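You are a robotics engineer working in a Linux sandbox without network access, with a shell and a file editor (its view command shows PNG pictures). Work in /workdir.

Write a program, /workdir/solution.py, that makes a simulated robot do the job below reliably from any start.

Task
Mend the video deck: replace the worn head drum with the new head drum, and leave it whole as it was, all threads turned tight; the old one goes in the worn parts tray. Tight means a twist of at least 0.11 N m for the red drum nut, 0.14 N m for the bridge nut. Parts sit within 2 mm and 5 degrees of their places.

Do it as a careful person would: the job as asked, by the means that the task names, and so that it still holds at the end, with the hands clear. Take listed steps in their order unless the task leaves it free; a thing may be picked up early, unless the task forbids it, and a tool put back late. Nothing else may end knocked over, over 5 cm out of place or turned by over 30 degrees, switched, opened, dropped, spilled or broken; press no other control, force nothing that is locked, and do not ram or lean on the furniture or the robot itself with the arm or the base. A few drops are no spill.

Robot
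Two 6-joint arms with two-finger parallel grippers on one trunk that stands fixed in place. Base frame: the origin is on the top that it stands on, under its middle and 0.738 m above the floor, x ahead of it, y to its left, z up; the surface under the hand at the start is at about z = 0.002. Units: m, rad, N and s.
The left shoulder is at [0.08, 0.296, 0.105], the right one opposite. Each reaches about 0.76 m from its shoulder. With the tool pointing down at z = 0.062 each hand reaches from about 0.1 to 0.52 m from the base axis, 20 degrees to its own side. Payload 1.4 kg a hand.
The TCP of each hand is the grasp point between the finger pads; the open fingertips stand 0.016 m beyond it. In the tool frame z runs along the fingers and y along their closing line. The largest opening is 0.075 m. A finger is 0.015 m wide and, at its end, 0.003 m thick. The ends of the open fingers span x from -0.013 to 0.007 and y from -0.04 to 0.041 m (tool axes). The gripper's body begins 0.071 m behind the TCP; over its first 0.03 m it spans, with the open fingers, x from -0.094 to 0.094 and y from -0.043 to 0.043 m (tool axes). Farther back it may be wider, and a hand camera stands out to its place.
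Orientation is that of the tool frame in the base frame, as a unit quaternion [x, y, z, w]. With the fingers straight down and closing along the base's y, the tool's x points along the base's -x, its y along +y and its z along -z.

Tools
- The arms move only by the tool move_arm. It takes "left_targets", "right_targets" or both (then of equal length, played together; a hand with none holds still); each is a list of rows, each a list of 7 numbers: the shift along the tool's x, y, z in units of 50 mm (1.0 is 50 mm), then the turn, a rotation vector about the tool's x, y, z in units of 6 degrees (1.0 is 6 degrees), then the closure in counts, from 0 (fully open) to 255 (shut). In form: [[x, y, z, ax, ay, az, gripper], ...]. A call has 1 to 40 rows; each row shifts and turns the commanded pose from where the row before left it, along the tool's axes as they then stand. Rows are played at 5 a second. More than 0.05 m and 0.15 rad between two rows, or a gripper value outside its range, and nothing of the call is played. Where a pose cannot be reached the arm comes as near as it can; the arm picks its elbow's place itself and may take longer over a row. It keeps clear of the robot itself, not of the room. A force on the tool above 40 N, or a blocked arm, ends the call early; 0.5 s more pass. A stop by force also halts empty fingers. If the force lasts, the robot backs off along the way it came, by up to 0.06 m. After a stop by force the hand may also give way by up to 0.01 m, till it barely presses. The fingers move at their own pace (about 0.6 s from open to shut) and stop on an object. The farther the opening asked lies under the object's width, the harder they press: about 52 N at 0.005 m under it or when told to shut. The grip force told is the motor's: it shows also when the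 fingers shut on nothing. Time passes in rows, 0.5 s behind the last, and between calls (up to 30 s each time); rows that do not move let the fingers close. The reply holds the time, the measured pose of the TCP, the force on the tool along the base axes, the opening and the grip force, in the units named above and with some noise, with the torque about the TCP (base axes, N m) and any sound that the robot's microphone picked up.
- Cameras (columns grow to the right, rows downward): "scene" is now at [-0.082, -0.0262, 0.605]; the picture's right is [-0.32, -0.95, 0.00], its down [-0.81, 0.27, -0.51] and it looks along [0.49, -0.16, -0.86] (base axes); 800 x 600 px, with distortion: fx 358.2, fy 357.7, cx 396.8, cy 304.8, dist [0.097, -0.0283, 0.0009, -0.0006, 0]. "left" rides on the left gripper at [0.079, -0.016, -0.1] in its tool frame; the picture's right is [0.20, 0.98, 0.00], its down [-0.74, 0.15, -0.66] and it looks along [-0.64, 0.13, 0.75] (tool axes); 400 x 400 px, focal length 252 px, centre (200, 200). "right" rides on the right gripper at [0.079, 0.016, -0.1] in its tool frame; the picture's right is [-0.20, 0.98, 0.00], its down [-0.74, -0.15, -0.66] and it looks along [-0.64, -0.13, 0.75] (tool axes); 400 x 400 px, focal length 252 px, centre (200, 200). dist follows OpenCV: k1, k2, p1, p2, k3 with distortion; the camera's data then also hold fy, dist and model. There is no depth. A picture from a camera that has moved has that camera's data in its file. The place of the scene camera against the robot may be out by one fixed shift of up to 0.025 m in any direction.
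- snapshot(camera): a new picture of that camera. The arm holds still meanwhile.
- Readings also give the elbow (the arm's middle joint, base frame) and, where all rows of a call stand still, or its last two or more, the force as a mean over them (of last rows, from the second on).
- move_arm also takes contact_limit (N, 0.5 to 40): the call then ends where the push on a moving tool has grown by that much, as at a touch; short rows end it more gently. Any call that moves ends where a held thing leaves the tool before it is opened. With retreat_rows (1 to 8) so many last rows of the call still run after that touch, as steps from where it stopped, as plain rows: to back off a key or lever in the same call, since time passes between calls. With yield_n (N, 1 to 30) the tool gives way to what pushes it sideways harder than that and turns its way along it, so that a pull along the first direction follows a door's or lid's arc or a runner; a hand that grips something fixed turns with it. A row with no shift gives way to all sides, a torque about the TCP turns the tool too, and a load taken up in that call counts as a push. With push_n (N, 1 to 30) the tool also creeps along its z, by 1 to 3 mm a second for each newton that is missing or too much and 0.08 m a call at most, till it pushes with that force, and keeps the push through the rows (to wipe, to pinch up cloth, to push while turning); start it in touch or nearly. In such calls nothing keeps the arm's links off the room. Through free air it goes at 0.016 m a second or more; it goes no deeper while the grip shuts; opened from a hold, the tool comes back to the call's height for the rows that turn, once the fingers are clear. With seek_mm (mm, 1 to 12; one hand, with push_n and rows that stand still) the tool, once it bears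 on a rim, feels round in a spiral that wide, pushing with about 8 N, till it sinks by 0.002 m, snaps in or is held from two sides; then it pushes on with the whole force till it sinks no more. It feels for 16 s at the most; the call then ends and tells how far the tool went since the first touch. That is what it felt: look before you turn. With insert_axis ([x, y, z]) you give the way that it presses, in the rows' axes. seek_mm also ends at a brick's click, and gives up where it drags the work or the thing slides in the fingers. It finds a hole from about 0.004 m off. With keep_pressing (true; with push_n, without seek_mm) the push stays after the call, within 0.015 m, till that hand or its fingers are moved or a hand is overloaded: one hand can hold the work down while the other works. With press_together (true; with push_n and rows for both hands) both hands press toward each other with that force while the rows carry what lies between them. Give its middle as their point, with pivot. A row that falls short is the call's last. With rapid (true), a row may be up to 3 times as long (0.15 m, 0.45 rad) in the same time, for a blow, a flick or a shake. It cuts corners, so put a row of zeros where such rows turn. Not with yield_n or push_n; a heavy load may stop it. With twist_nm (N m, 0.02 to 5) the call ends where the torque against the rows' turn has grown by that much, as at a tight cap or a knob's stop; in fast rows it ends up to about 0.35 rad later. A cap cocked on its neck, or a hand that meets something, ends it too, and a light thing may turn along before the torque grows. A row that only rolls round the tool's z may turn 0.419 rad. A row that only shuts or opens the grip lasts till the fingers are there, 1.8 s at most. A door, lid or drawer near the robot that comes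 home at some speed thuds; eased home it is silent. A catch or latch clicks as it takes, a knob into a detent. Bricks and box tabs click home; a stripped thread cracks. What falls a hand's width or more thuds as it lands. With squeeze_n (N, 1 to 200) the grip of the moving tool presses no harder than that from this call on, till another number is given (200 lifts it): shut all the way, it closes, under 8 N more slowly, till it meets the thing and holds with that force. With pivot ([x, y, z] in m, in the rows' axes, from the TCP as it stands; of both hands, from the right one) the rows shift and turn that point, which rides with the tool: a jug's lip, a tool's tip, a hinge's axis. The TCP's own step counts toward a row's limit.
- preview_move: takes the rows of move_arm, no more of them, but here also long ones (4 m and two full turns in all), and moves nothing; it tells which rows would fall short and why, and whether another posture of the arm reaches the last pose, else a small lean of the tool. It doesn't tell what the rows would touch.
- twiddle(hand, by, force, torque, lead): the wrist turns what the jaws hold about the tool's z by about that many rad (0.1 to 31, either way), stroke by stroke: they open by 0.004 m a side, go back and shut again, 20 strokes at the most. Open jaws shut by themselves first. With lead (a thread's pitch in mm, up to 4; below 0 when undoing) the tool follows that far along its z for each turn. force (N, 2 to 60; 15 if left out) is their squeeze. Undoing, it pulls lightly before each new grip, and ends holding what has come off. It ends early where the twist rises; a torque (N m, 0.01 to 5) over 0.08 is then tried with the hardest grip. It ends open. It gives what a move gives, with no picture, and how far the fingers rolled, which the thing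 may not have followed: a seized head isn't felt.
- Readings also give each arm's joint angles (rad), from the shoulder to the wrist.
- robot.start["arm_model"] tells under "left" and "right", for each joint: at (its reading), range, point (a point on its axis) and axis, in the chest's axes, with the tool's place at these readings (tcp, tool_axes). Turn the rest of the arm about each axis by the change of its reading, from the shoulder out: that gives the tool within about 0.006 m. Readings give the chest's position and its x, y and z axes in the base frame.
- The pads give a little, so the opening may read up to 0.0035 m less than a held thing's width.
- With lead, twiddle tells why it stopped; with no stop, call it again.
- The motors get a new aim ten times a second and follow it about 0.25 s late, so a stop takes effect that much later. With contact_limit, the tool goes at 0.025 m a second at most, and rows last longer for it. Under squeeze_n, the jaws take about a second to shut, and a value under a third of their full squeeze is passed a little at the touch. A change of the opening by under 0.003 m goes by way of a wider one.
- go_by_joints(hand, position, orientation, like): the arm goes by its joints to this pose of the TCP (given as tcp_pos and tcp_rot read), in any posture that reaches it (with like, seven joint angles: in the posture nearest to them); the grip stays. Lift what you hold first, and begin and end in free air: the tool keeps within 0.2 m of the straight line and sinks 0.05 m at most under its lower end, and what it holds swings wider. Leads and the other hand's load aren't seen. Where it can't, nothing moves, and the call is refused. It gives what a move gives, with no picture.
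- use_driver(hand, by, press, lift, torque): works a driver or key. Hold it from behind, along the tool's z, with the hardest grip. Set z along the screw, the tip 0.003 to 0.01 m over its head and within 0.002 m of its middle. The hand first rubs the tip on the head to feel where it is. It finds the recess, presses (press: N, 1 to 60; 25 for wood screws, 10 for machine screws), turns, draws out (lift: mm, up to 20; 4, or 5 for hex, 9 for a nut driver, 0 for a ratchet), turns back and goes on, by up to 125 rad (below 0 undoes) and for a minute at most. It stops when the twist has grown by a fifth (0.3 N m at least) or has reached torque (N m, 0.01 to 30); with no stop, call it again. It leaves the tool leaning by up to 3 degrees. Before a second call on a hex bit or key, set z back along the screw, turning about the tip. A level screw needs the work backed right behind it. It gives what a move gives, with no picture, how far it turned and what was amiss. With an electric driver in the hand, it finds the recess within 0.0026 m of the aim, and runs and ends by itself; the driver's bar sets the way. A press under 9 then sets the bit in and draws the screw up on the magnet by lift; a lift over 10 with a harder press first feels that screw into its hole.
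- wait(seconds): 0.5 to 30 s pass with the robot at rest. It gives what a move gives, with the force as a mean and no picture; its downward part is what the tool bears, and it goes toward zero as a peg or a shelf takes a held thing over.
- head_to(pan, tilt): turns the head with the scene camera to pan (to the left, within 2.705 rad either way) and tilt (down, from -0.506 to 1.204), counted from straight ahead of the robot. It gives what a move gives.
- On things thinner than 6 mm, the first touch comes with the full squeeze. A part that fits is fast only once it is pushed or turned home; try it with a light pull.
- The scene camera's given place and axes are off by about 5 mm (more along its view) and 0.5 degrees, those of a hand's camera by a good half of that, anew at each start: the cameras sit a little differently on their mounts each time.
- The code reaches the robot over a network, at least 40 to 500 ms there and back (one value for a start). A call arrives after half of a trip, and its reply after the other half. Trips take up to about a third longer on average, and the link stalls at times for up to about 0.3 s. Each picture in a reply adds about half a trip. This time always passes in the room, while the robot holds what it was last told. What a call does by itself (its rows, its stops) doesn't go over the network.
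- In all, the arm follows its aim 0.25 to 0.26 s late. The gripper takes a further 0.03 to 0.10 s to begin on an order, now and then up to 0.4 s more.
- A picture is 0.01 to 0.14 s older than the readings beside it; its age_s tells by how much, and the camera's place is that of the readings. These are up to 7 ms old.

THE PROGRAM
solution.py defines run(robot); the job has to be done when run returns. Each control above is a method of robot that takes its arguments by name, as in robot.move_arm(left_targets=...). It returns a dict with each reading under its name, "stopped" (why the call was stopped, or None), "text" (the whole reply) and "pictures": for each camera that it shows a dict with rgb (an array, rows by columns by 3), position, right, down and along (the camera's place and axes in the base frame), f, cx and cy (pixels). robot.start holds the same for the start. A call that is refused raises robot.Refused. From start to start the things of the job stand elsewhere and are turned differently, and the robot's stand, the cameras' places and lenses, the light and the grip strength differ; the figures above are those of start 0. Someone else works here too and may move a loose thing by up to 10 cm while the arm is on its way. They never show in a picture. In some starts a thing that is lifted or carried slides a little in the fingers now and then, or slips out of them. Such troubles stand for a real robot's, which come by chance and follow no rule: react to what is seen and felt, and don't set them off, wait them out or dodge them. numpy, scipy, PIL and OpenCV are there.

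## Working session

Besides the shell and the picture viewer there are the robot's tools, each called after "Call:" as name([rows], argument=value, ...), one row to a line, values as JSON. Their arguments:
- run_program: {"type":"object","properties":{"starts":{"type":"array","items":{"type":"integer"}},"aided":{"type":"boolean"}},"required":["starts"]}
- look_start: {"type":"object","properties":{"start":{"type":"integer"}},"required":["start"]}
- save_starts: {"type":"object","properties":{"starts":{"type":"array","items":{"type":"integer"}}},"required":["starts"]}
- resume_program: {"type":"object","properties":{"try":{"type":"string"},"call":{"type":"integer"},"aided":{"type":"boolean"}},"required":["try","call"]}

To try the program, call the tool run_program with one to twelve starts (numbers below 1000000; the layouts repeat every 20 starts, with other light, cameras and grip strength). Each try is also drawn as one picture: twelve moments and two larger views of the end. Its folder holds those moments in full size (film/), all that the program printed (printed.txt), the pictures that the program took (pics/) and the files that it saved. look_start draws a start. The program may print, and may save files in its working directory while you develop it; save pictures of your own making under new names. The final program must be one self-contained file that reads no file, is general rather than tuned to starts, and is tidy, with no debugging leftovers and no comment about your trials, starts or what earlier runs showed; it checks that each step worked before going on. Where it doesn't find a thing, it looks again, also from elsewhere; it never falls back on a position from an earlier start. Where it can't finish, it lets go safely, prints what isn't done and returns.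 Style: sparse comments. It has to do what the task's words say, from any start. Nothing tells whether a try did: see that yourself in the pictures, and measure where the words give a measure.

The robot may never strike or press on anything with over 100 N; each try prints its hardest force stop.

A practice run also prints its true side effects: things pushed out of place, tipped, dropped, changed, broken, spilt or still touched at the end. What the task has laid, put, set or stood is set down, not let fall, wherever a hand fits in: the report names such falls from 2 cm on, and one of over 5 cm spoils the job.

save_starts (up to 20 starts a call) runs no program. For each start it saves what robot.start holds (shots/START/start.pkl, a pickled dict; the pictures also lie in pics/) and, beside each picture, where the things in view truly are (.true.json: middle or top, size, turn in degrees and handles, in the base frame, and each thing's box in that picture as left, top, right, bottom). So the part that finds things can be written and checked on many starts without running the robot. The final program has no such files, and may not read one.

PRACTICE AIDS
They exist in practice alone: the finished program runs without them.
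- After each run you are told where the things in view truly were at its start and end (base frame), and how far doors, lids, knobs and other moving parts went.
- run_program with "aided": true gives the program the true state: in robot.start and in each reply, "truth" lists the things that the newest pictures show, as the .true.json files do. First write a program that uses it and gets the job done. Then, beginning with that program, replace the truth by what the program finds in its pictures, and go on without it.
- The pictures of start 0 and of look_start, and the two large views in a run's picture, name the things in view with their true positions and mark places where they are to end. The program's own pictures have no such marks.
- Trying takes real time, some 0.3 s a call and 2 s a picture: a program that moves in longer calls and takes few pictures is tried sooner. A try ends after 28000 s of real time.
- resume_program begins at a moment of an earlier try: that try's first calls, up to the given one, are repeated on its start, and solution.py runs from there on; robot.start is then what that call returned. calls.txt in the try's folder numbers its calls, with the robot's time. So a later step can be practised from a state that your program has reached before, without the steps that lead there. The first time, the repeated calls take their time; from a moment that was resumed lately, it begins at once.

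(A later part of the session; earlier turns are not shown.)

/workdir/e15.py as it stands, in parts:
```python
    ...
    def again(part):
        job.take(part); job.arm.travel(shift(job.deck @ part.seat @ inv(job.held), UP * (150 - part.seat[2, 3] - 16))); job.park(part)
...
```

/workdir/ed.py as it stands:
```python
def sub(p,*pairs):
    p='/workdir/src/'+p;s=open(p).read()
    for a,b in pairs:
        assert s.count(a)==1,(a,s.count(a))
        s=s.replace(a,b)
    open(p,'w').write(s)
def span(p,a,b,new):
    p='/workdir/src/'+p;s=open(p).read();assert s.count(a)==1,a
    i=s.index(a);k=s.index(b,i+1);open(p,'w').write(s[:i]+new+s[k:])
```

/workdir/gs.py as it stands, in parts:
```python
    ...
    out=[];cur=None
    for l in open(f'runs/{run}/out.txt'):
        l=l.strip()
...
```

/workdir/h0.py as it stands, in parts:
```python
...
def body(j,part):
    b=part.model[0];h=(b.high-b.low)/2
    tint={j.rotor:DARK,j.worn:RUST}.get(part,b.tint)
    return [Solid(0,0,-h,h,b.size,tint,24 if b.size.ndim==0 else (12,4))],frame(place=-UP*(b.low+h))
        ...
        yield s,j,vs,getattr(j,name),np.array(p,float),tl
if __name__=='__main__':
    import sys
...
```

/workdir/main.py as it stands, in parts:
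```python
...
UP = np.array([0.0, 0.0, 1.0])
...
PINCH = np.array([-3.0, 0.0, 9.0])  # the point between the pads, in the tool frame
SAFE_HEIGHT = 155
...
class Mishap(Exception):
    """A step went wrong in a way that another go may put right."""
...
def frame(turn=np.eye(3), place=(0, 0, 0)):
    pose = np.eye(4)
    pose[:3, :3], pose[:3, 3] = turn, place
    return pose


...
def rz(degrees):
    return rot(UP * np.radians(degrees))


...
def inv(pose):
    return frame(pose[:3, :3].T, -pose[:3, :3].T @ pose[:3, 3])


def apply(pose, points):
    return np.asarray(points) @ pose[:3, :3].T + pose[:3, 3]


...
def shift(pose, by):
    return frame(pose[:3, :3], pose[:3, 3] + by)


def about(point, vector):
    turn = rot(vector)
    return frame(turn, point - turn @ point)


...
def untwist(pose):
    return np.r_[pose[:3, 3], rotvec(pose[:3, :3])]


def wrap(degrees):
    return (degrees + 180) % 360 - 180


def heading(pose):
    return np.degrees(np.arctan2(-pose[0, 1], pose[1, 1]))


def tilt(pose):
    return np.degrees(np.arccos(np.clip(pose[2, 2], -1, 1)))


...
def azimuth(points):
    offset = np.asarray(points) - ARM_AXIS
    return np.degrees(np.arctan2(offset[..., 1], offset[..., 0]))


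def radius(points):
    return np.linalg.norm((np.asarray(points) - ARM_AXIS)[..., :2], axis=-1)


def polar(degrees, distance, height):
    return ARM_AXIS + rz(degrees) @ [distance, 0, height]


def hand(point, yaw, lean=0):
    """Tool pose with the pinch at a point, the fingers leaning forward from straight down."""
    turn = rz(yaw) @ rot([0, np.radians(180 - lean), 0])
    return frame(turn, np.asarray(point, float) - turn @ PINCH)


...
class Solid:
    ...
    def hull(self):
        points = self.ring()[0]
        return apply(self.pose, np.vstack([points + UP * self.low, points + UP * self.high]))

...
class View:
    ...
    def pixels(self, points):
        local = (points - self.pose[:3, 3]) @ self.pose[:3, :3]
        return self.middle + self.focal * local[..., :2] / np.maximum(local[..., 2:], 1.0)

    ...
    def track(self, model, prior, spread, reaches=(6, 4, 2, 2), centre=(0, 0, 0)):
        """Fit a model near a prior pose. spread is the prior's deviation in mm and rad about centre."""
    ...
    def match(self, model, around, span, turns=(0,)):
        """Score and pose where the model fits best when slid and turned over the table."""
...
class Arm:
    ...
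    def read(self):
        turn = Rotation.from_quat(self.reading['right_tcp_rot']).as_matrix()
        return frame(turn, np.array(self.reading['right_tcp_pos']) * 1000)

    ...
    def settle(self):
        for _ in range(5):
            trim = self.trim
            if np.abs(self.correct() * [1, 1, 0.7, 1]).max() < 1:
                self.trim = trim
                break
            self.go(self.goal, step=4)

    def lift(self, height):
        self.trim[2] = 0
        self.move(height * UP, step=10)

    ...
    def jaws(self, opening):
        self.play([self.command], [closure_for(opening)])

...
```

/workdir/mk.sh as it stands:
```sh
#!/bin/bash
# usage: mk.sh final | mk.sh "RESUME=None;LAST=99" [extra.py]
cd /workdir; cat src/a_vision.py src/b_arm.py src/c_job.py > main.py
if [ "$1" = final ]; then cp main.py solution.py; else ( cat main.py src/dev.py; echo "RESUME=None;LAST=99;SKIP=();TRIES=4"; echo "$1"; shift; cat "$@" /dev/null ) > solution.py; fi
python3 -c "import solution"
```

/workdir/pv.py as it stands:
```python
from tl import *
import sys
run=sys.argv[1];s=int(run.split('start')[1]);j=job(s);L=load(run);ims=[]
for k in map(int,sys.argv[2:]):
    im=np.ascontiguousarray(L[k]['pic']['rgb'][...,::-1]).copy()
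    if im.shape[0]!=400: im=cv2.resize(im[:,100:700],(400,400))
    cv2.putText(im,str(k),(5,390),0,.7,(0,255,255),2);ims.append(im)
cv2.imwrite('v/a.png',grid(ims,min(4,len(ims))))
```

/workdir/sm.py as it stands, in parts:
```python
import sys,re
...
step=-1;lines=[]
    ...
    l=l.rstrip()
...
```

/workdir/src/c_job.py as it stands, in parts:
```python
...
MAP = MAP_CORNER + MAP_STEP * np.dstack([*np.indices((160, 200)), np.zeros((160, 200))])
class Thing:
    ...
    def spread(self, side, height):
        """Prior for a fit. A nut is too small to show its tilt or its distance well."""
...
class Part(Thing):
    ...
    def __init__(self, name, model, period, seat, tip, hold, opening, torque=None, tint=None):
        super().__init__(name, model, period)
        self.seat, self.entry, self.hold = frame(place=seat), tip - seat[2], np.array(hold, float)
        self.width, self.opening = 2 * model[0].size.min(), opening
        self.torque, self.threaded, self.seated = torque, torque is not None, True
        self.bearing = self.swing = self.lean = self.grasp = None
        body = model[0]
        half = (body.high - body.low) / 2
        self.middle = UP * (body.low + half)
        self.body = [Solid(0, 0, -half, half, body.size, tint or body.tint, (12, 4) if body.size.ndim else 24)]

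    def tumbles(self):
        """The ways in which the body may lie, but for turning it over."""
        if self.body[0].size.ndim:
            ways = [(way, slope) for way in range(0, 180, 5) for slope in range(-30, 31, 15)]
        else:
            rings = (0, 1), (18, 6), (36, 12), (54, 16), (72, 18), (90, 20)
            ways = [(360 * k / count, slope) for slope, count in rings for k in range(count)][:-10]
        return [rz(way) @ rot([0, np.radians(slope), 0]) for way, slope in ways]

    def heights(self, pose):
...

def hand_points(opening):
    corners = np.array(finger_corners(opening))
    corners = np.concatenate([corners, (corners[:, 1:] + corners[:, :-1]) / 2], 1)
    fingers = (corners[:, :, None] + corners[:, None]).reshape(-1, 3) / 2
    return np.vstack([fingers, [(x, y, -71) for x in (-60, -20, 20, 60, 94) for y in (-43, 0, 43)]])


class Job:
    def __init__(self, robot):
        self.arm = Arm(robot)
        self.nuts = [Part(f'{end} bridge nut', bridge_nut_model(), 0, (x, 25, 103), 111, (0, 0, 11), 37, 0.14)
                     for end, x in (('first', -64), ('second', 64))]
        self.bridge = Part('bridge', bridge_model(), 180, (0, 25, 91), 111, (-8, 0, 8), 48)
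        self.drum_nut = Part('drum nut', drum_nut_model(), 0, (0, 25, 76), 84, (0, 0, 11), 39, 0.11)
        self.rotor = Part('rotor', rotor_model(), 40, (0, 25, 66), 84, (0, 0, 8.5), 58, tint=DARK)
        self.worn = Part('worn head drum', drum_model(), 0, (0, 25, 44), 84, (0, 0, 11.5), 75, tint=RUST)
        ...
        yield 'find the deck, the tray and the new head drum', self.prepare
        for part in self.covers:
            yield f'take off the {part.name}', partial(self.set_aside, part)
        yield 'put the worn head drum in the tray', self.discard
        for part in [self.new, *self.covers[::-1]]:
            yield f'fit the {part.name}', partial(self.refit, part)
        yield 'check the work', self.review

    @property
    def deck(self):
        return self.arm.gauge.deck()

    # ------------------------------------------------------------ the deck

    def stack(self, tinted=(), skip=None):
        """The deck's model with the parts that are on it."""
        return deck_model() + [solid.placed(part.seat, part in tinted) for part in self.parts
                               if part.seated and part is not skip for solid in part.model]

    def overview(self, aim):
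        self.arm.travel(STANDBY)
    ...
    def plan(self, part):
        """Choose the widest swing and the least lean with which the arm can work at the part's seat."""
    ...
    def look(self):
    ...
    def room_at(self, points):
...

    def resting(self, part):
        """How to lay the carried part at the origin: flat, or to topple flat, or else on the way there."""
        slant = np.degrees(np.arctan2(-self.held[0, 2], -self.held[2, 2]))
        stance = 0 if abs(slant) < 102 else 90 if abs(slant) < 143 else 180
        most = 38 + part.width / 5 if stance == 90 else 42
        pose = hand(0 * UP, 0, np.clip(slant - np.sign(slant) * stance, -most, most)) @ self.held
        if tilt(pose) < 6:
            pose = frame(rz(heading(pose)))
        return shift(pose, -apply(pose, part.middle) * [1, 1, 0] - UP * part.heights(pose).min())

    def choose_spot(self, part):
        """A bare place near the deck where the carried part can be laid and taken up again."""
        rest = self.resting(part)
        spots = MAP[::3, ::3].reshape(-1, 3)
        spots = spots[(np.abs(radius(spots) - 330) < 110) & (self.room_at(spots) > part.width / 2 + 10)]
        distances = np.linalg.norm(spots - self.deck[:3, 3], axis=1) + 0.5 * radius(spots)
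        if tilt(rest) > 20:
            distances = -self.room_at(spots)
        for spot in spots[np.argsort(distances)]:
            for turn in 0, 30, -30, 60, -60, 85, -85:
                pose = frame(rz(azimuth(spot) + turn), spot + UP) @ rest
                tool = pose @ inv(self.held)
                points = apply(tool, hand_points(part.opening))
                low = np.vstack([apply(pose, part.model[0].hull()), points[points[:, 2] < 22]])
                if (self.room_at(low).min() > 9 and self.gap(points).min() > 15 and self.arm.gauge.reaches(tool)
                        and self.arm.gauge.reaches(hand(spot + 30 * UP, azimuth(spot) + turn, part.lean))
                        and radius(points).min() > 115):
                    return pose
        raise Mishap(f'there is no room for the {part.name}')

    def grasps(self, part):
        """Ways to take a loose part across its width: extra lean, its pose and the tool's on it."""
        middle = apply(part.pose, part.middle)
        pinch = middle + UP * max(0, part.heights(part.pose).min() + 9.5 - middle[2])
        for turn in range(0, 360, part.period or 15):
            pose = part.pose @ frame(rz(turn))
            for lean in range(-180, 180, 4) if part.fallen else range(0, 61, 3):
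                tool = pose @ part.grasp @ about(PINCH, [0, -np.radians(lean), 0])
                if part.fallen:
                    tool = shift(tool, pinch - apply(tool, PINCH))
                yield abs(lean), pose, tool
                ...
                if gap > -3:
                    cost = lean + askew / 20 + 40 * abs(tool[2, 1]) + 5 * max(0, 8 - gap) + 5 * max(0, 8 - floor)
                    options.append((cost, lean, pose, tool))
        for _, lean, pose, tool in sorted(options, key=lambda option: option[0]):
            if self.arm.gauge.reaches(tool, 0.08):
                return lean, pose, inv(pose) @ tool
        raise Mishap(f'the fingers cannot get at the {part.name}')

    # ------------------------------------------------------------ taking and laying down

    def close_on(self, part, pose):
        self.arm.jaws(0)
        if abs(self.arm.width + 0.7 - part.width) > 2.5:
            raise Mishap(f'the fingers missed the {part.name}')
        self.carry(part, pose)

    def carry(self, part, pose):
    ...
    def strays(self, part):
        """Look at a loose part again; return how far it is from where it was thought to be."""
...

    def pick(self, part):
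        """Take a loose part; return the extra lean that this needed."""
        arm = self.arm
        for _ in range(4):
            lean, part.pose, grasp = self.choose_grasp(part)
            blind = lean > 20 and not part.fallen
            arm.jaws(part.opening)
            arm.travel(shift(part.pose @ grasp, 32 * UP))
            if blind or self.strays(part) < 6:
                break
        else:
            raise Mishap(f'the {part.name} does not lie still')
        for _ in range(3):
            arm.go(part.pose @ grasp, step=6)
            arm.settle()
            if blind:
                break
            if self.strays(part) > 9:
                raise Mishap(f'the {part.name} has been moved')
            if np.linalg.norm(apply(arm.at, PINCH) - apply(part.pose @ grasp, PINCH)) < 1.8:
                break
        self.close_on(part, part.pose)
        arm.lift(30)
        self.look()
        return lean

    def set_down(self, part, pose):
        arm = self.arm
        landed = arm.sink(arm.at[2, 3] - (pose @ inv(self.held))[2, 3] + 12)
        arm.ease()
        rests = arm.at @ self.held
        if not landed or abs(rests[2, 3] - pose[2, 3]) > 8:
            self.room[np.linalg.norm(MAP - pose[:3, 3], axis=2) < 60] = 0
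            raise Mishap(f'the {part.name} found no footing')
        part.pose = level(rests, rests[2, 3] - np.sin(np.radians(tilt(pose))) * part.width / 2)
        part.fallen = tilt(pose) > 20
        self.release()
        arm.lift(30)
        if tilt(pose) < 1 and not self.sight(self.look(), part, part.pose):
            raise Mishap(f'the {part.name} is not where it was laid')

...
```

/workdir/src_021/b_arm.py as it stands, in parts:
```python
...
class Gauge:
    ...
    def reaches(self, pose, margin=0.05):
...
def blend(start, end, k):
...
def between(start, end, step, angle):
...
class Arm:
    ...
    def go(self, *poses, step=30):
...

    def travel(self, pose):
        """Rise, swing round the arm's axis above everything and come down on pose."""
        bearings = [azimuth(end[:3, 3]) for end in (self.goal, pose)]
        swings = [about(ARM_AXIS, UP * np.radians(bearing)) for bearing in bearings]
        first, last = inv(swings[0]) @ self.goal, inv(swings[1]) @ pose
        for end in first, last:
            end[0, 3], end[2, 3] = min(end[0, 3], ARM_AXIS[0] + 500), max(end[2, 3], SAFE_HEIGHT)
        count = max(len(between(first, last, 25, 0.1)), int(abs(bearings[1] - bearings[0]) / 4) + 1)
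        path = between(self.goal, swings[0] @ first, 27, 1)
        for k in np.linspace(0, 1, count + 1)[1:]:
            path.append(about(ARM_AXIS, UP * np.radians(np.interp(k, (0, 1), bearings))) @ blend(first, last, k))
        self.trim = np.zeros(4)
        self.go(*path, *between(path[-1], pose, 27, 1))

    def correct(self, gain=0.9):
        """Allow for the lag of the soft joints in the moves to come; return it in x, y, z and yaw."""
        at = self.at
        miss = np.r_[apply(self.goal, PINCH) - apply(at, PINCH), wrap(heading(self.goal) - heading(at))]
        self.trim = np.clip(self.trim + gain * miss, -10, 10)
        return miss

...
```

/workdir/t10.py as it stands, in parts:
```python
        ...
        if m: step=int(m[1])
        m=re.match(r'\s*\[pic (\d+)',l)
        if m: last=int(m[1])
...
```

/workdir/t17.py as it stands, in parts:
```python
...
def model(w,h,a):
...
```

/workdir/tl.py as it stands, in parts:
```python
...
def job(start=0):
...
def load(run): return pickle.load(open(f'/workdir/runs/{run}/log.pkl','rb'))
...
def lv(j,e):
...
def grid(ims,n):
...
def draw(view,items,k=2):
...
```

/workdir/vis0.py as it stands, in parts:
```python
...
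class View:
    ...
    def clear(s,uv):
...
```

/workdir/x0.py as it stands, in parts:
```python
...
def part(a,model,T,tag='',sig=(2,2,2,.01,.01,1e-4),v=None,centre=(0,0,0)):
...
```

```bash
cd /workdir && cp -r src src_023 && cat > p30.py <<'EOF'
from ed import *
span('b_arm.py','    def travel(self, pose):','    def correct(', '''    def travel(self, pose):
        """Rise, swing round the arm's axis above everything and come down on pose."""
        ends, shapes = [], []
        for end in self.goal, pose:
            place, bearing = end[:3, 3], azimuth(end[:3, 3])
            ends.append([bearing, min(radius(place), 500), max(place[2], SAFE_HEIGHT), wrap(heading(end) - bearing)])
            shapes.append(frame(rz(-heading(end)) @ end[:3, :3]))
        change = np.abs(np.subtract(*ends)) / [4, 25, 25, 6]
        path = []
        for k in np.linspace(0, 1, int(max(*change, len(between(*shapes, 1, 0.1)))) + 2):
            bearing, distance, height, yaw = np.dot([1 - k, k], ends)
            path.append(frame(rz(bearing + yaw), polar(bearing, distance, height)) @ blend(*shapes, k))
        self.trim = np.zeros(4)
        self.go(*between(self.goal, path[0], 27, 1), *path[1:], *between(path[-1], pose, 27, 1))

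''')
span('c_job.py','def hand_points(opening):','class Job:','''def hand_points(opening):
    """Points over the fingers but for their very tips, the gripper's body and the camera, in the tool frame."""
    points = [(x, y, z) for x in (70, 97) for y in (2, 30) for z in (-92, -120)]
    for z, back, thickness in [(11, 12, 3), (0, 22, 5), (-11, 32, 8), (-22, 42, 12), (-33, 53, 17), (-43, 64, 22),
                               (-49, 95, 26), (-70, 95, 27)]:
        points += [(x, side * (opening / 2 + y), z) for x in np.linspace(-back, 6, back // 10 + 2)
                   for y in np.linspace(0, thickness, thickness // 12 + 2) for side in (-1, 1)]
    return np.array(points + [(x, y, -71) for x in range(-95, 7, 20) for y in range(-45, 46, 15)])


''')
span('c_job.py','    def resting(self, part):','    # ------------------------------------------------------------ taking and laying down','''    def resting(self, part):
        """How to lay the carried part at the origin: flat, or to topple flat, or else on edge on the way there."""
        topples = 84 - np.degrees(np.arctan2(part.body[0].high, part.body[0].size.max()))
        points, options = hand_points(part.opening), []
        for lean in range(-60, 57, 2):
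            pose = hand(0 * UP, 0, lean) @ self.held
            if tilt(pose) < 5:
                pose = frame(rz(heading(pose)))
            pose = shift(pose, -apply(pose, part.middle) * [1, 1, 0] - UP * part.heights(pose).min())
            if apply(pose @ inv(self.held), points[points[:, 2] < -30])[:, 2].min() > 4:
                options.append((tilt(pose) if tilt(pose) < topples else 90 + abs(tilt(pose) - 90), pose))
        return min(options, key=lambda option: option[0])[1]

    def choose_spot(self, part):
        """A bare place near the deck where the carried part can be laid and taken up again."""
        rest = self.resting(part)
        spots = MAP[::3, ::3].reshape(-1, 3)
        spots = spots[(np.abs(radius(spots) - 330) < 110) & (self.room_at(spots) > part.width / 2 + 10)]
        distances, leans = np.linalg.norm(spots - self.deck[:3, 3], axis=1) + 0.5 * radius(spots), [part.lean]
        if tilt(rest) > 20:
            distances, leans = -self.room_at(spots), [part.lean, 52, -28]
        for spot in spots[np.argsort(distances)]:
            for turn in 0, 30, -30, 60, -60, 75, -75, 90, -90:
                pose = frame(rz(azimuth(spot) + turn), spot + UP) @ rest
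                tool = pose @ inv(self.held)
                points = apply(tool, hand_points(part.opening))
                low = np.vstack([apply(pose, part.model[0].hull()), points[points[:, 2] < 22]])
                tools = [tool, *(hand(spot + 30 * UP, azimuth(spot) + turn, lean) for lean in leans)]
                if (self.room_at(low).min() > 9 and self.gap(points).min() > 12 and radius(points).min() > 115
                        and all(self.arm.gauge.reaches(tool, 0.1) for tool in tools)):
                    return pose
        raise Mishap(f'there is no room for the {part.name}')

    def grasps(self, part):
        """Ways to take a loose part across its width: extra lean, its pose and the tool's on it."""
        middle = apply(part.pose, part.middle)
        pinch = middle + UP * max(0, part.heights(part.pose).min() + 9.5 - middle[2])
        for turn in range(0, 360, part.period or 10):
            pose = part.pose @ frame(rz(turn))
            for lean in range(-180, 180, 4) if part.fallen else range(-30, 61, 3):
                tool = pose @ part.grasp @ about(PINCH, [0, -np.radians(lean), 0])
                if part.fallen:
                    tool = shift(tool, pinch - apply(tool, PINCH))
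                yield abs(lean), pose, tool

    def choose_grasp(self, part):
        """The grasp that is reachable, clear of other things and as square to the part as can be."""
        options, points = [], hand_points(part.gape)
        leeway = np.outer(np.where(points[:, 2] > -5, 3, 0), UP)
        for lean, pose, tool in self.grasps(part):
            askew = abs(wrap(heading(tool) - azimuth(pose[:3, 3])))
            if askew < 112 and tilt(tool) > 118:
                at = apply(tool, points) + leeway
                gap = min(self.gap(at, part).min(), radius(at).min() - 100, at[:, 2].min())
                repeats = sum(np.linalg.norm(untwist(inv(miss) @ tool) / np.repeat([25, 0.45], 3)) < 1
                              for miss in part.misses)
                if gap > -6:
                    cost = lean + askew / 20 + 40 * abs(tool[2, 1]) + np.interp(gap, (-6, 1, 4, 8), (400, 50, 8, 0))
                    options.append((cost + 150 * repeats, lean, pose, tool))
        for _, lean, pose, tool in sorted(options, key=lambda option: option[0]):
            if self.arm.gauge.reaches(tool, 0.08):
                return lean, pose, inv(pose) @ tool
        raise Mishap(f'the fingers cannot get at the {part.name}')

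''')
sub('c_job.py',("        self.bearing = self.swing = self.lean = self.grasp = None\n","        self.bearing = self.swing = self.lean = self.grasp = None\n        self.misses = []\n"),
("    def tumbles(self):","""    @property
    def gape(self):
        return min(self.opening, self.width + 11) if self.fallen else self.opening

    def tumbles(self):"""))
EOF
python3 p30.py && ./mk.sh "TRIES=3" && grep -n "pose\b" src/c_job.py | head -0; cat h1.py | head -40
```

```text
from h0 import *
import sys
for k,(s,j,vs,part,c,tl) in enumerate(cases()):
    if k%2!=int(sys.argv[1]) or (tl<30 and c[2]<110) or s in (0,9,19) : continue
    t0=time.time();lc,lt=truth(s)['video deck leaflet'];j.leaflet.pose=frame(rz(lt['yaw']),lc*[1,1,0]+rz(lt['yaw'])@[0,-96,0])
    near=[j.hide_drawings(v) for v in sorted([v for v in vs if v.shows(c)],key=lambda v:np.linalg.norm(v.pose[:3,3]-c))[:4]]
    places=list(c*[1,1,0]+[20,-30,22]+lattice(100,100));places+=[p+65*UP for p in places if apart(frame(place=p),j.deck)<170]
    F=j.tumbled(part,near,places,52);t1=time.time()
    txt=' | '.join(f'd{np.linalg.norm(apply(f.pose,part.middle)-c):.0f} t{tilt(f.pose):.0f} s{f.share:.2f} m{f.merit:.0f}' for f in F[:3])
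    if F:
        F=j.tumbled(part,near,[apply(F[0].pose,part.middle)],16)
        txt+='  ==> '+' | '.join(f'd{np.linalg.norm(apply(f.pose,part.middle)-c):.0f} t{tilt(f.pose):.0f} s{f.share:.2f} m{f.merit:.0f}' for f in F[:2])
    if F:
        j.plan(part);part.fallen=True;part.pose=F[0].pose
        try:
            lean,pose,grasp=j.choose_grasp(part);j.held=inv(grasp);T=pose@grasp;txt+=f' lean {lean} tool {180-tilt(T):.0f} rest {tilt(j.resting(part)):.0f}'
        except Mishap as e: txt+=' BLOCKED'
    print(f'{s:2} {part.name[-8:]:8} z{c[2]:.0f} t{tl} v{len(near)} {t1-t0:.0f}+{time.time()-t1:.0f}s',txt,flush=True)
```

```bash
cd /workdir && export OMP_NUM_THREADS=1 && sed -i 's/else range(-30, 61, 3):/else range(0, 61, 3):/' src/c_job.py && ./mk.sh "TRIES=3" && cat > h2.py <<'EOF'
from tl import *
import re,sys
def restore(j,e):
    for t,(p,s,f) in zip(j.parts+[j.tray,j.leaflet],e['things']): t.pose,t.seated,t.fallen=p,s,f
def picks(run):
    "first look of each pick of a fallen part"
    name=None;L=open(f'runs/{run}/out.txt').read().split('\n')
    for i,l in enumerate(L):
        m=re.match(r'\s*pick (.*)',l)
        if m and 'HUNT' in L[i-1]:
            for n in L[i+1:i+6]:
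                k=re.match(r'\s*\[pic (\d+)',n)
                if k: yield m[1].strip(),int(k[1]);break
if __name__=='__main__':
    ims=[]
    for d in sorted(glob.glob(f'runs/{sys.argv[1]}_*')):
        run=d[5:];s=int(run.split('start')[1]);j=job(s);L=load(run)
        for name,k in picks(run):
            e=L[k];v=lv(j,e);restore(j,e);part=[p for p in j.parts if p.name==name][0]
            g=part.pose;f=v.track(part.model,g,part.spread(5,.3),(9,5,3,2))
            f2=v.track(part.model,v.match(part.model,g,10)[1],part.spread(5,.3),(5,3,2))
            print(s,name[-8:],k,f't{tilt(g):.0f} {f.share:.2f}',(f.pose-g)[:3,3],f'{f2.share:.2f}',(f2.pose-g)[:3,3])
            if f.share<.7:
                im=draw(v,[(part.model,f.pose)],3);c=(v.pixels(apply(g,part.middle))*3).astype(int).clip(150,1050)
                im=im[c[1]-150:c[1]+150,c[0]-150:c[0]+150].copy();cv2.putText(im,f'{s} {k} {f.share:.2f}',(5,290),0,.7,(0,255,255),2);ims.append(im)
    cv2.imwrite('v/a.png',grid(ims[:24],6))
EOF
python3 h2.py 023
```

```text
41 rotor 78 t8 0.94 [-0.67 -1.    0.38] 0.93 [-0.72 -1.01  0.45]
41 ead drum 107 t50 0.85 [0.09 0.38 0.92] 0.86 [0.2  0.39 0.89]
42 idge nut 33 t9 1.00 [-0.7  -0.41  0.26] 1.00 [-0.8  -0.35  0.49]
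42 bridge 52 t17 0.88 [-1.81  0.51  0.44] 0.89 [-1.83  0.51  0.42]
42 drum nut 69 t15 0.69 [ 0.11  0.21 -1.18] 0.71 [ 0.14  0.2  -1.18]
42 rotor 88 t89 0.40 [0.81 0.2  0.35] 0.51 [ 6.37 -1.54  0.2 ]
43 drum nut 59 t21 0.48 [ 1.21 -0.81  0.21] 0.54 [ 2.24 -1.26 -0.87]
43 ead drum 133 t15 0.77 [ 0.71 -1.47  0.07] 0.77 [ 0.91 -1.56 -0.11]
43 ead drum 180 t20 0.80 [0.17 0.58 0.85] 0.80 [0.16 0.6  0.84]
43 ead drum 192 t17 0.74 [ 0.34 -0.45  0.17] 0.75 [ 0.53 -0.55  0.01]
44 idge nut 26 t5 0.96 [ 0.21 -1.08  0.01] 0.98 [ 0.31 -1.53 -0.67]
44 idge nut 43 t97 0.47 [-1.42  0.62 -0.67] 0.30 [ 0.19  1.82 -0.02]
44 idge nut 58 t88 0.79 [-1.98 -0.15 -0.42] 0.81 [-2.01 -0.35 -0.64]
44 idge nut 73 t2 0.85 [-0.48 -0.8  -0.27] 0.85 [-0.69 -0.62  0.09]
44 bridge 92 t0 0.95 [-0.32 -0.37  0.5 ] 0.95 [-0.33 -0.38  0.5 ]
44 drum nut 109 t178 0.44 [ 0.09 -0.41  0.78] 0.45 [ 0.99 -0.41  0.44]
44 drum nut 124 t91 0.85 [-2.75  0.75 -0.44] 0.82 [-2.87  0.75 -0.36]
44 drum nut 136 t91 0.83 [-2.98  0.37 -0.49] 0.82 [-3.19  0.25 -0.2 ]
44 rotor 163 t161 0.18 [ 0.27 -0.42 -0.68] 0.19 [-0.83 -9.2   0.28]
44 ead drum 175 t1 0.88 [-0.27 -0.64  0.28] 0.89 [-0.22 -0.73  0.15]
44 ead drum 194 t30 0.93 [-0.02  0.4   0.55] 0.93 [-0.02  0.39  0.54]
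45 idge nut 26 t5 0.94 [0.14 0.74 0.33] 0.94 [0.13 0.74 0.34]
45 idge nut 45 t4 0.98 [ 0.32 -0.84 -0.  ] 1.00 [ 0.55 -1.05 -0.32]
45 idge nut 57 t91 0.84 [0.05 0.64 0.34] 0.88 [ 0.47  1.07 -0.36]
45 bridge 72 t4 0.95 [ 0.04 -1.65 -0.47] 0.94 [ 0.05 -1.76 -0.64]
45 drum nut 90 t176 0.10 [-0.07 -0.35  0.29] 0.08 [-8.28 10.05 -0.34]
45 ead drum 168 t62 0.56 [0.58 0.65 1.05] 0.62 [0.22 0.87 1.16]
45 ead drum 186 t40 0.81 [ 0.96 -0.17  0.44] 0.82 [ 1.04 -0.2   0.33]
45 ead drum 198 t1 0.96 [-0.24 -1.32  0.81] 0.97 [-0.22 -1.35  0.76]
47 idge nut 32 t44 0.61 [0.54 0.17 0.04] 0.48 [-0.55 -0.74  0.2 ]
47 idge nut 44 t48 0.54 [ 0.15 -0.54  0.17] 0.57 [-0.9  -1.36  0.27]
47 bridge 59 t3 0.91 [-0.31 -0.43  0.41] 0.91 [-0.31 -0.43  0.41]
47 bridge 70 t3 0.91 [-0.32 -0.81  0.24] 0.91 [-0.32 -0.84  0.2 ]
47 rotor 86 t143 0.46 [-0.85 -0.21 -0.04] 0.47 [-1.15 -0.16  0.01]
47 ead drum 119 t167 0.94 [-0.27  1.43  0.58] 0.94 [-0.3   1.45  0.6 ]
47 ead drum 136 t162 0.70 [ 0.06  0.27 -0.92] 0.64 [-3.31  0.68  0.26]
48 idge nut 26 t174 0.47 [ 0.24 -0.95  0.49] 0.33 [ 4.46 -4.8  -0.18]
48 idge nut 38 t176 0.39 [-0.45 -0.8   1.14] 0.35 [-0.26 -2.   -0.05]
48 idge nut 53 t179 0.74 [ 0.93 -0.51  0.73] 0.69 [ 2.94 -1.15  0.03]
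48 idge nut 68 t91 0.82 [-0.62  1.19  0.51] 0.83 [-0.66  1.34  0.22]
48 idge nut 80 t91 0.77 [-0.4   2.44  0.59] 0.74 [-0.51  2.84 -0.09]
48 bridge 99 t167 0.05 [ 0.05 -0.04  0.  ] 0.22 [ 9.05  6.97 -0.57]
48 drum nut 146 t173 0.53 [ 0.27 -0.69 -0.36] 0.53 [ 0.33 -0.86 -0.49]
50 ead drum 70 t28 0.91 [-1.06 -1.58  0.59] 0.91 [-1.07 -1.58  0.6 ]
51 idge nut 33 t177 0.61 [ 0.24 -0.23 -0.74] 0.62 [-1.88 -0.01 -0.12]
51 idge nut 48 t90 0.67 [-1.3   1.7  -0.02] 0.68 [-1.28  2.16 -0.95]
51 bridge 71 t177 0.90 [-0.59 -0.74  0.12] 0.86 [ 2.62 -3.18 -0.24]
51 bridge 86 t178 0.66 [-2.22  1.78  0.08] 0.65 [-2.22  1.91 -0.  ]
51 drum nut 108 t0 1.00 [-0.01 -0.27  0.3 ] 1.00 [-0.17 -0.38  0.54]
51 rotor 139 t149 0.75 [-1.94  0.41 -1.  ] 0.51 [-4.85 -4.24  0.26]
51 rotor 151 t177 0.56 [-1.    0.63 -0.6 ] 0.57 [-1.76 -0.06 -0.22]
53 ead drum 70 t1 0.92 [0.78 0.34 0.33] 0.92 [0.82 0.32 0.28]
55 idge nut 27 t53 0.42 [ 0.11 -0.55 -0.07] 0.42 [ 1.13  0.66 -0.98]
55 idge nut 46 t176 0.71 [ 0.48 -0.47  0.42] 0.75 [ 0.07 -0.71  1.08]
55 idge nut 58 t178 0.74 [ 0.31 -0.64  0.23] 0.78 [ 0.12 -0.85  0.69]
55 bridge 73 t24 0.87 [ 0.54 -1.72  0.08] 0.88 [ 1.14 -2.03 -0.33]
55 drum nut 92 t85 0.08 [ 0.11 -0.1   0.49] 0.17 [10.22  0.37 -0.19]
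55 drum nut 104 t91 0.13 [-0.09  0.85 -1.48] 0.17 [4.76 3.31 0.55]
55 rotor 119 t179 0.93 [1.07 1.29 1.07] 0.96 [1.33 1.64 0.82]
55 rotor 134 t91 0.59 [-1.46 -1.6   0.34] 0.59 [-1.48 -1.65  0.19]
55 ead drum 149 t157 0.98 [-1.71 -0.64 -0.36] 1.00 [-1.79 -0.66 -0.21]
55 ead drum 164 t90 0.91 [-0.29 -0.09  0.53] 0.92 [-0.27 -0.15  0.42]
55 ead drum 177 t1 0.94 [-0.14 -0.82  0.01] 0.94 [-0.11 -0.88 -0.07]
55 ead drum 195 t135 0.80 [-0.23  0.89  0.55] 0.80 [-0.23  0.89  0.55]
55 ead drum 208 t88 0.62 [-1.08  0.19  0.71] 0.62 [-1.16  0.25  0.88]
55 ead drum 222 t1 0.96 [-0.72 -1.22  0.43] 0.96 [-0.68 -1.29  0.33]
56 ead drum 71 t34 0.89 [-0.7   1.47 -0.33] 0.89 [-0.74  1.46 -0.31]
```

View /workdir/v/a.png

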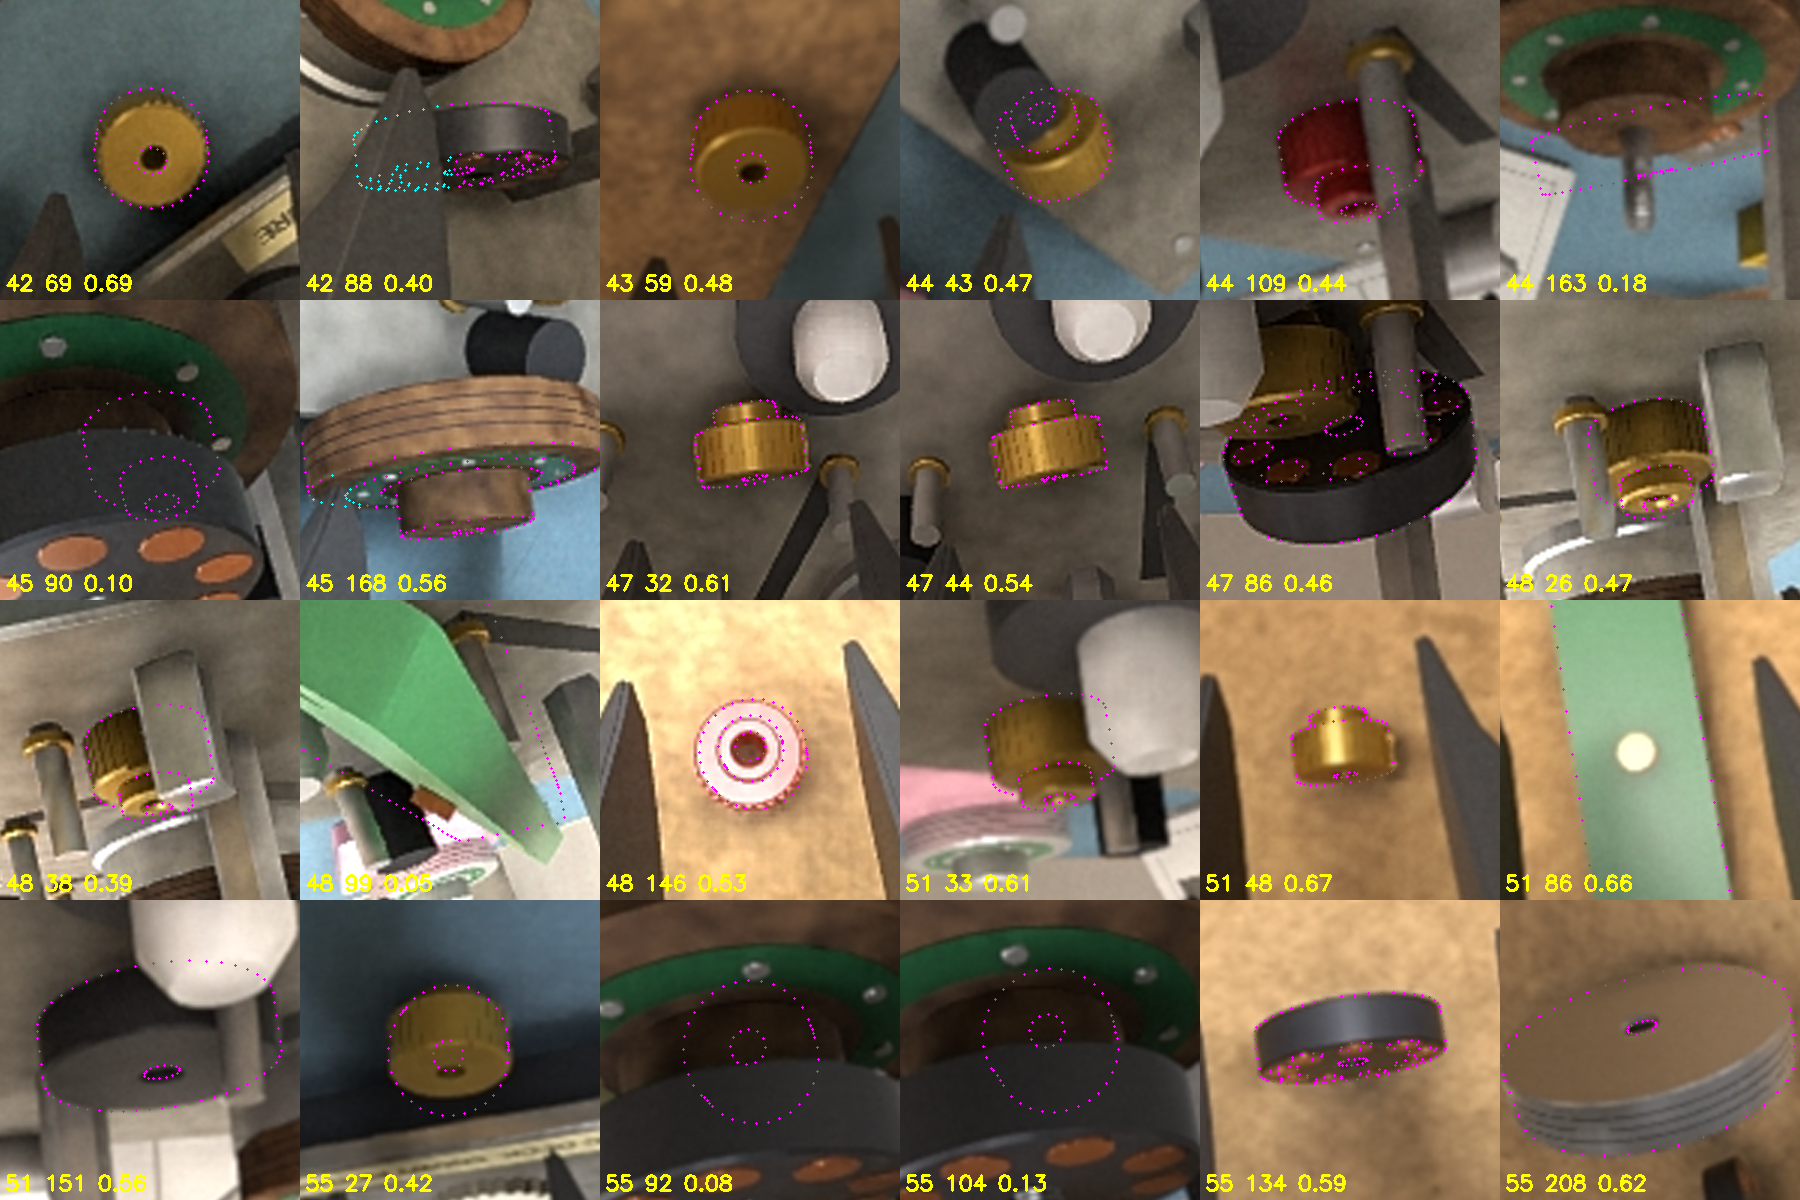

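```bash
cd /workdir && export OMP_NUM_THREADS=1 && cat > p31.py <<'EOF'
from ed import *
span('c_job.py','    def pick(self, part):','    def set_down(','''    def pick(self, part):
        """Take a loose part; return the extra lean that this needed."""
        arm = self.arm
        for _ in range(4):
            lean, part.pose, grasp = self.choose_grasp(part)
            blind = lean > 20 and not part.fallen
            arm.jaws(part.gape)
            arm.travel(shift(part.pose @ grasp, 32 * UP))
            if blind or self.strays(part) < 6:
                break
        else:
            raise Mishap(f'the {part.name} does not lie still')
        if part.fallen:
            part.misses.append(part.pose @ grasp)
            for height in 26, 20:
                arm.go(shift(part.pose @ grasp, height * UP), step=6)
                arm.correct(0.7)
        for _ in range(3):
            arm.go(part.pose @ grasp, step=6)
            if arm.at[2, 3] - arm.goal[2, 3] > 9:
                raise Mishap(f'something keeps the fingers from the {part.name}')
            arm.settle()
            if blind:
                break
            if self.strays(part) > 9:
                raise Mishap(f'the {part.name} has been moved')
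            if np.linalg.norm(apply(arm.at, PINCH) - apply(part.pose @ grasp, PINCH)) < 1.8:
                break
        self.close_on(part, part.pose)
        arm.lift(30)
        self.look()
        part.misses.clear()
        return lean

''')
EOF
python3 p31.py; ./mk.sh "TRIES=3"; cat > h3.py <<'EOF'
from h2 import *
def cases(run):
    for d in sorted(glob.glob(f'runs/{run}_*')):
        run=d[5:];s=int(run.split('start')[1]);j=job(s);L=load(run)
        for name,k in picks(run):
            e=L[k];v=lv(j,e);restore(j,e);part=[p for p in j.parts if p.name==name][0]
            for p in j.parts:
                if p.grasp is None: j.plan(p)
            yield s,k,j,part,v
if __name__=='__main__':
  for s,k,j,part,v in cases(sys.argv[1]):
    t0=time.time();txt=f'{s} {part.name[-8:]} {k} t{tilt(part.pose):.0f} deck{apply(inv(j.deck)@part.pose,part.middle).round()}'
    try:
        lean,pose,grasp=j.choose_grasp(part);j.held=inv(grasp);T=pose@grasp;P=hand_points(part.gape);at=apply(T,P)+np.outer(np.where(P[:,2]>-5,3,0),UP);g=j.gap(at,part)
        txt+=f' lean {lean} tool {180-tilt(T):.0f} side {np.degrees(np.arcsin(T[2,1])):.0f} gap {g.min():.1f} at {P[g.argmin()].round()} floor {at[:,2].min():.0f} rest {tilt(j.resting(part)):.0f}'
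    except Mishap as e: txt+=' BLOCKED'
    print(txt,f'{time.time()-t0:.0f}s',flush=True)
EOF
python3 h3.py 023
```

```text
41 rotor 78 t8 deck[ -6. -36.  35.] lean 4 tool 6 side -5 gap 3.7 at [-13.  32.   0.] floor 35 rest 0 0s
41 ead drum 107 t50 deck[ 84. -98.  27.] lean 0 tool 50 side -0 gap 6.0 at [-3. 40. 11.] floor 17 rest 0 1s
42 idge nut 33 t9 deck[ 74. -43.  36.] lean 0 tool 6 side 2 gap 4.3 at [-24.  42. -49.] floor 36 rest 0 2s
42 bridge 52 t17 deck[ 85. -57.  42.] lean 0 tool 17 side -2 gap 7.6 at [-3. 26.  0.] floor 40 rest 0 0s
42 drum nut 69 t15 deck[  50. -107.   11.] lean 16 tool 18 side 14 gap 3.2 at [-12.  20.  11.] floor 6 rest 0 2s
42 rotor 88 t89 deck[41. -2. 46.] lean 64 tool 38 side -30 gap 1.1 at [ 6. 26. 11.] floor 30 rest 28 0s
43 drum nut 59 t21 deck[ -27. -134.    7.] lean 0 tool 21 side -1 gap 11.6 at [-32.  26. -11.] floor 5 rest 0 2s
43 ead drum 133 t15 deck[ 15. -53.  43.] lean 0 tool 15 side 0 gap 6.2 at [ 6. 40. 11.] floor 42 rest 0 1s
43 ead drum 180 t20 deck[ 13. -48.  41.] lean 4 tool 23 side 4 gap 4.3 at [-12.  37.  11.] floor 37 rest 0 1s
43 ead drum 192 t17 deck[ 21. -58.  44.] lean 0 tool 17 side 1 gap 10.4 at [ 6. 42.  0.] floor 42 rest 0 1s
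44 idge nut 26 t5 deck[-56.  15. 113.] lean 0 tool 8 side 1 gap 9.0 at [  6. -19.  11.] floor 113 rest 0 2s
44 idge nut 43 t97 deck[104.  12.  37.] lean 96 tool 24 side 22 gap 4.2 at [  6. -19.  11.] floor 30 rest 90 1s
44 idge nut 58 t88 deck[ 174. -281.   12.] lean 64 tool 12 side 3 gap 88.9 at [-95.  45. -71.] floor 11 rest 28 1s
44 idge nut 73 t2 deck[ 162. -283.   11.] lean 0 tool 10 side -1 gap 92.1 at [-95.  43. -70.] floor 11 rest 0 2s
44 bridge 92 t0 deck[  99. -148.   10.] lean 0 tool 0 side -0 gap 17.1 at [-32.  32. -22.] floor 13 rest 0 0s
44 drum nut 109 t178 deck[60. -0. 30.] lean 144 tool 37 side 0 gap 3.7 at [ 6. 18. 11.] floor 31 rest 108 2s
44 drum nut 124 t91 deck[ 245. -284.   13.] lean 44 tool 47 side -1 gap 96.9 at [-75.  44. -49.] floor 8 rest 10 2s
44 drum nut 136 t91 deck[ 244. -284.   14.] lean 44 tool 47 side -0 gap 96.8 at [-75.  44. -49.] floor 9 rest 10 2s
44 rotor 163 t161 deck[-5. 22. 69.] lean 116 tool 46 side -6 gap 6.2 at [ 6. 30. 11.] floor 62 rest 90 0s
44 ead drum 175 t1 deck[ 141. -268.    7.] lean 0 tool 1 side -0 gap 10.5 at [ 6. 42.  0.] floor 11 rest 0 1s
44 ead drum 194 t30 deck[137. -25.  22.] lean 24 tool 6 side -1 gap 5.9 at [  6. -40.  11.] floor 22 rest 0 2s
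45 idge nut 26 t5 deck[  35. -105.   11.] lean 24 tool 26 side -2 gap 4.3 at [-12.  19.  11.] floor 8 rest 0 2s
45 idge nut 45 t4 deck[ 73. -26.  35.] lean 28 tool 42 side -4 gap 3.6 at [  6.  24. -11.] floor 30 rest 0 2s
45 idge nut 57 t91 deck[ 75. -25.  37.] lean 88 tool 26 side 19 gap 0.9 at [  6.  42. -49.] floor 30 rest 39 2s
45 bridge 72 t4 deck[ 46. -41.  52.] lean 0 tool 7 side 4 gap 8.9 at [ -3. -24.  11.] floor 52 rest 0 0s
45 drum nut 90 t176 deck[43.  9. 31.] lean 128 tool 59 side -2 gap -3.0 at [-12.  20.  11.] floor 0 rest 89 2s
45 ead drum 168 t62 deck[125. -18.  32.] lean 60 tool 3 side -1 gap 6.4 at [-3. 40. 11.] floor 32 rest 12 1s
45 ead drum 186 t40 deck[129.  52.  27.] lean 40 tool 10 side 10 gap 4.2 at [ 6. 37.  0.] floor 21 rest 0 2s
45 ead drum 198 t1 deck[ 204. -109.    8.] lean 0 tool 1 side -1 gap 43.5 at [  6.  63. -49.] floor 13 rest 0 1s
47 idge nut 32 t44 deck[ 62. -30.  36.] lean 60 tool 25 side 4 gap 1.1 at [ 6. 16.  0.] floor 33 rest 21 2s
47 idge nut 44 t48 deck[ 65. -27.  37.] lean 60 tool 21 side 1 gap 3.8 at [ 6. 16. 11.] floor 35 rest 21 2s
47 bridge 59 t3 deck[ 97. -44.  34.] lean 4 tool 7 side 2 gap 0.4 at [-12.  20.  11.] floor 35 rest 0 0s
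47 bridge 70 t3 deck[ 97. -44.  35.] lean 60 tool 58 side 2 gap 2.0 at [-12.  20.  11.] floor 6 rest 10 0s
47 rotor 86 t143 deck[57. -8. 42.] lean 84 tool 59 side -2 gap 3.2 at [-3. 30. 11.] floor 7 rest 46 0s
47 ead drum 119 t167 deck[ 101. -163.   18.] lean 120 tool 49 side 7 gap 19.6 at [  6.  54. -33.] floor 9 rest 90 1s
47 ead drum 136 t162 deck[98. 46. 45.] lean 136 tool 41 side 17 gap 3.8 at [  6. -40.  11.] floor 30 rest 90 2s
48 idge nut 26 t174 deck[-79.   6.  32.] lean 136 tool 53 side 2 gap -0.0 at [-12.  16.  11.] floor 16 rest 97 2s
48 idge nut 38 t176 deck[-82.   8.  32.] lean 140 tool 46 side 3 gap 1.0 at [  6. -16.   0.] floor 31 rest 101 2s
48 idge nut 53 t179 deck[ 65. -13.  30.] lean 132 tool 55 side -1 gap 2.1 at [  6.  16. -11.] floor 11 rest 92 2s
48 idge nut 68 t91 deck[ 271. -152.   13.] lean 52 tool 34 side 4 gap 121.8 at [  6. -42. -49.] floor 8 rest 12 2s
48 idge nut 80 t91 deck[ 272. -153.   11.] lean 52 tool 33 side 5 gap 122.0 at [  6. -42. -49.] floor 7 rest 12 2s
48 bridge 99 t167 deck[ 54. -21.  41.] lean 140 tool 40 side 12 gap 2.1 at [  6. -20. -11.] floor 32 rest 80 0s
48 drum nut 146 t173 deck[ 163. -182.    7.] lean 140 tool 47 side -0 gap 57.8 at [-44.  44. -49.] floor 6 rest 104 2s
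50 ead drum 70 t28 deck[139.  10.  22.] lean 20 tool 9 side 2 gap 8.2 at [ 6. 40. 11.] floor 21 rest 0 1s
51 idge nut 33 t177 deck[ 88. -40.  30.] lean 132 tool 41 side 3 gap 3.4 at [-12. -19.  11.] floor 16 rest 90 2s
51 idge nut 48 t90 deck[ 202. -332.   11.] lean 48 tool 48 side 3 gap 219.1 at [-95.  42. -49.] floor 6 rest 8 2s
51 bridge 71 t177 deck[  86. -128.    6.] lean 132 tool 48 side 3 gap 8.4 at [  6.  38. -33.] floor 4 rest 72 0s
51 bridge 86 t178 deck[ 158. -407.    6.] lean 140 tool 38 side 1 gap 273.2 at [-95.  46. -49.] floor 4 rest 80 0s
51 drum nut 108 t0 deck[ 12. -23.  34.] lean 12 tool 12 side -0 gap 3.1 at [  6. -20.  11.] floor 34 rest 0 2s
51 rotor 139 t149 deck[47.  3. 41.] lean 152 tool 58 side -8 gap -0.8 at [-12. -26.  11.] floor 6 rest 112 0s
51 rotor 151 t177 deck[49.  1. 30.] lean 124 tool 57 side -3 gap 0.8 at [-12.  30.  11.] floor 5 rest 90 0s
53 ead drum 70 t1 deck[159. -99.   8.] lean 0 tool 1 side -0 gap 17.2 at [  6.  49. -22.] floor 13 rest 0 1s
55 idge nut 27 t53 deck[  -2. -104.   13.] lean 8 tool 48 side -3 gap 3.7 at [-12.  19.  11.] floor 6 rest 0 2s
55 idge nut 46 t176 deck[  68. -165.    8.] lean 124 tool 34 side 1 gap 33.5 at [  6. -16.  11.] floor 7 rest 94 2s
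55 idge nut 58 t178 deck[  68. -165.    7.] lean 128 tool 32 side 0 gap 33.2 at [  6. -16.  11.] floor 8 rest 98 2s
55 bridge 73 t24 deck[  42. -191.   12.] lean 4 tool 24 side 24 gap 35.2 at [-3. 24. 11.] floor 3 rest 0 0s
55 drum nut 92 t85 deck[40.  5. 37.] lean 72 tool 26 side 21 gap 1.7 at [-22. -22.   0.] floor 28 rest 33 1s
55 drum nut 104 t91 deck[39.  5. 37.] lean 84 tool 24 side 22 gap 2.0 at [-22. -22.   0.] floor 29 rest 45 1s
55 rotor 119 t179 deck[ 130. -129.    7.] lean 132 tool 48 side -1 gap 10.0 at [ 70.  30. -92.] floor 5 rest 92 0s
55 rotor 134 t91 deck[ 103. -355.   23.] lean 40 tool 51 side 8 gap 25.8 at [ 70.   2. -92.] floor 10 rest 8 0s
55 ead drum 149 t157 deck[  72. -116.   21.] lean 140 tool 17 side -2 gap 5.1 at [  6. -37.  11.] floor 19 rest 94 1s
55 ead drum 164 t90 deck[  92. -348.   33.] lean 84 tool 6 side -0 gap 59.7 at [  6.  49. -22.] floor 34 rest 32 1s
55 ead drum 177 t1 deck[  85. -351.    9.] lean 0 tool 1 side -0 gap 51.6 at [  6.  59. -43.] floor 14 rest 0 1s
55 ead drum 195 t135 deck[ 75. -12.  52.] lean 108 tool 32 side 14 gap 3.9 at [-13. -42.   0.] floor 39 rest 54 1s
55 ead drum 208 t88 deck[  90. -353.   32.] lean 84 tool 4 side 0 gap 63.2 at [  6.  54. -33.] floor 33 rest 32 1s
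55 ead drum 222 t1 deck[  88. -354.    9.] lean 0 tool 1 side -1 gap 54.6 at [  6.  63. -49.] floor 13 rest 0 1s
56 ead drum 71 t34 deck[ 56. -83.  37.] lean 0 tool 34 side -2 gap 7.0 at [ 6. 40. 11.] floor 33 rest 0 1s
```

```bash
cd /workdir && export OMP_NUM_THREADS=1 && python3 sm.py 023_start44 24 24 pk | grep -E "tumbled|survey|pic|HUNT" | cut -c1-175 | tr '\n' ' ' | sed 's/\[pic \([0-9]*\) call [0-9]*\]/p\1/g; s/  */ /g; s/survey/\nsurvey/g'; python3 pv.py 023_start44 143 144 145 146 147 148 149 150
```

```text
 p140 p141 p142 
survey 165 70 p143 p144 p145 p146 tumbled rotor span 52 [537.9 -366.5 7.2] t121 s0.36 m20 | [519. -387.9 4.8] t122 s0.37 m19 | [536.7 -367.6 7.4] t122 s0.37 m19 | [518.7 -388.2 4.7] t122 s0.37 m18 
survey 72.5 25 p147 p148 p149 p150 tumbled rotor span 16 [533. -368.7 9.5] t120 s0.40 m9 | [533.1 -369.1 9.] t120 s0.39 m7 | [533.5 -368.4 9.2] t120 s0.38 m7 | [522. -383.2 5.4] t60 s0.38 m6 
survey 69.9 25 p151 p152 p153 p154 tumbled rotor span 16 
survey 165 70 p155 p156 p157 p158 tumbled rotor span 52 [434.3 -233.3 72.6] t125 s0.51 m26 | [402.8 -176.9 41.8] t91 s0.45 m21 | [402.7 -176.9 41.6] t91 s0.44 m21 | [402.7 -177. 41.7] t91 s0.40 m21 
survey 137.4 25 p159 p160 p161 p162 tumbled rotor span 16 [436. -232.8 70.1] t161 s0.58 m43 | [435.9 -233. 70.2] t162 s0.60 m43 | [436. -232.9 70.2] t161 s0.58 m40 | [436.2 -234.7 68.8] t161 s0.53 m32 HUNT rotor True pics 143-162 [436. -232.8 70.1] t161 seated False TRUE [456. -316. 31.] t0 pick rotor p163 p164 
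survey 165 70 
```

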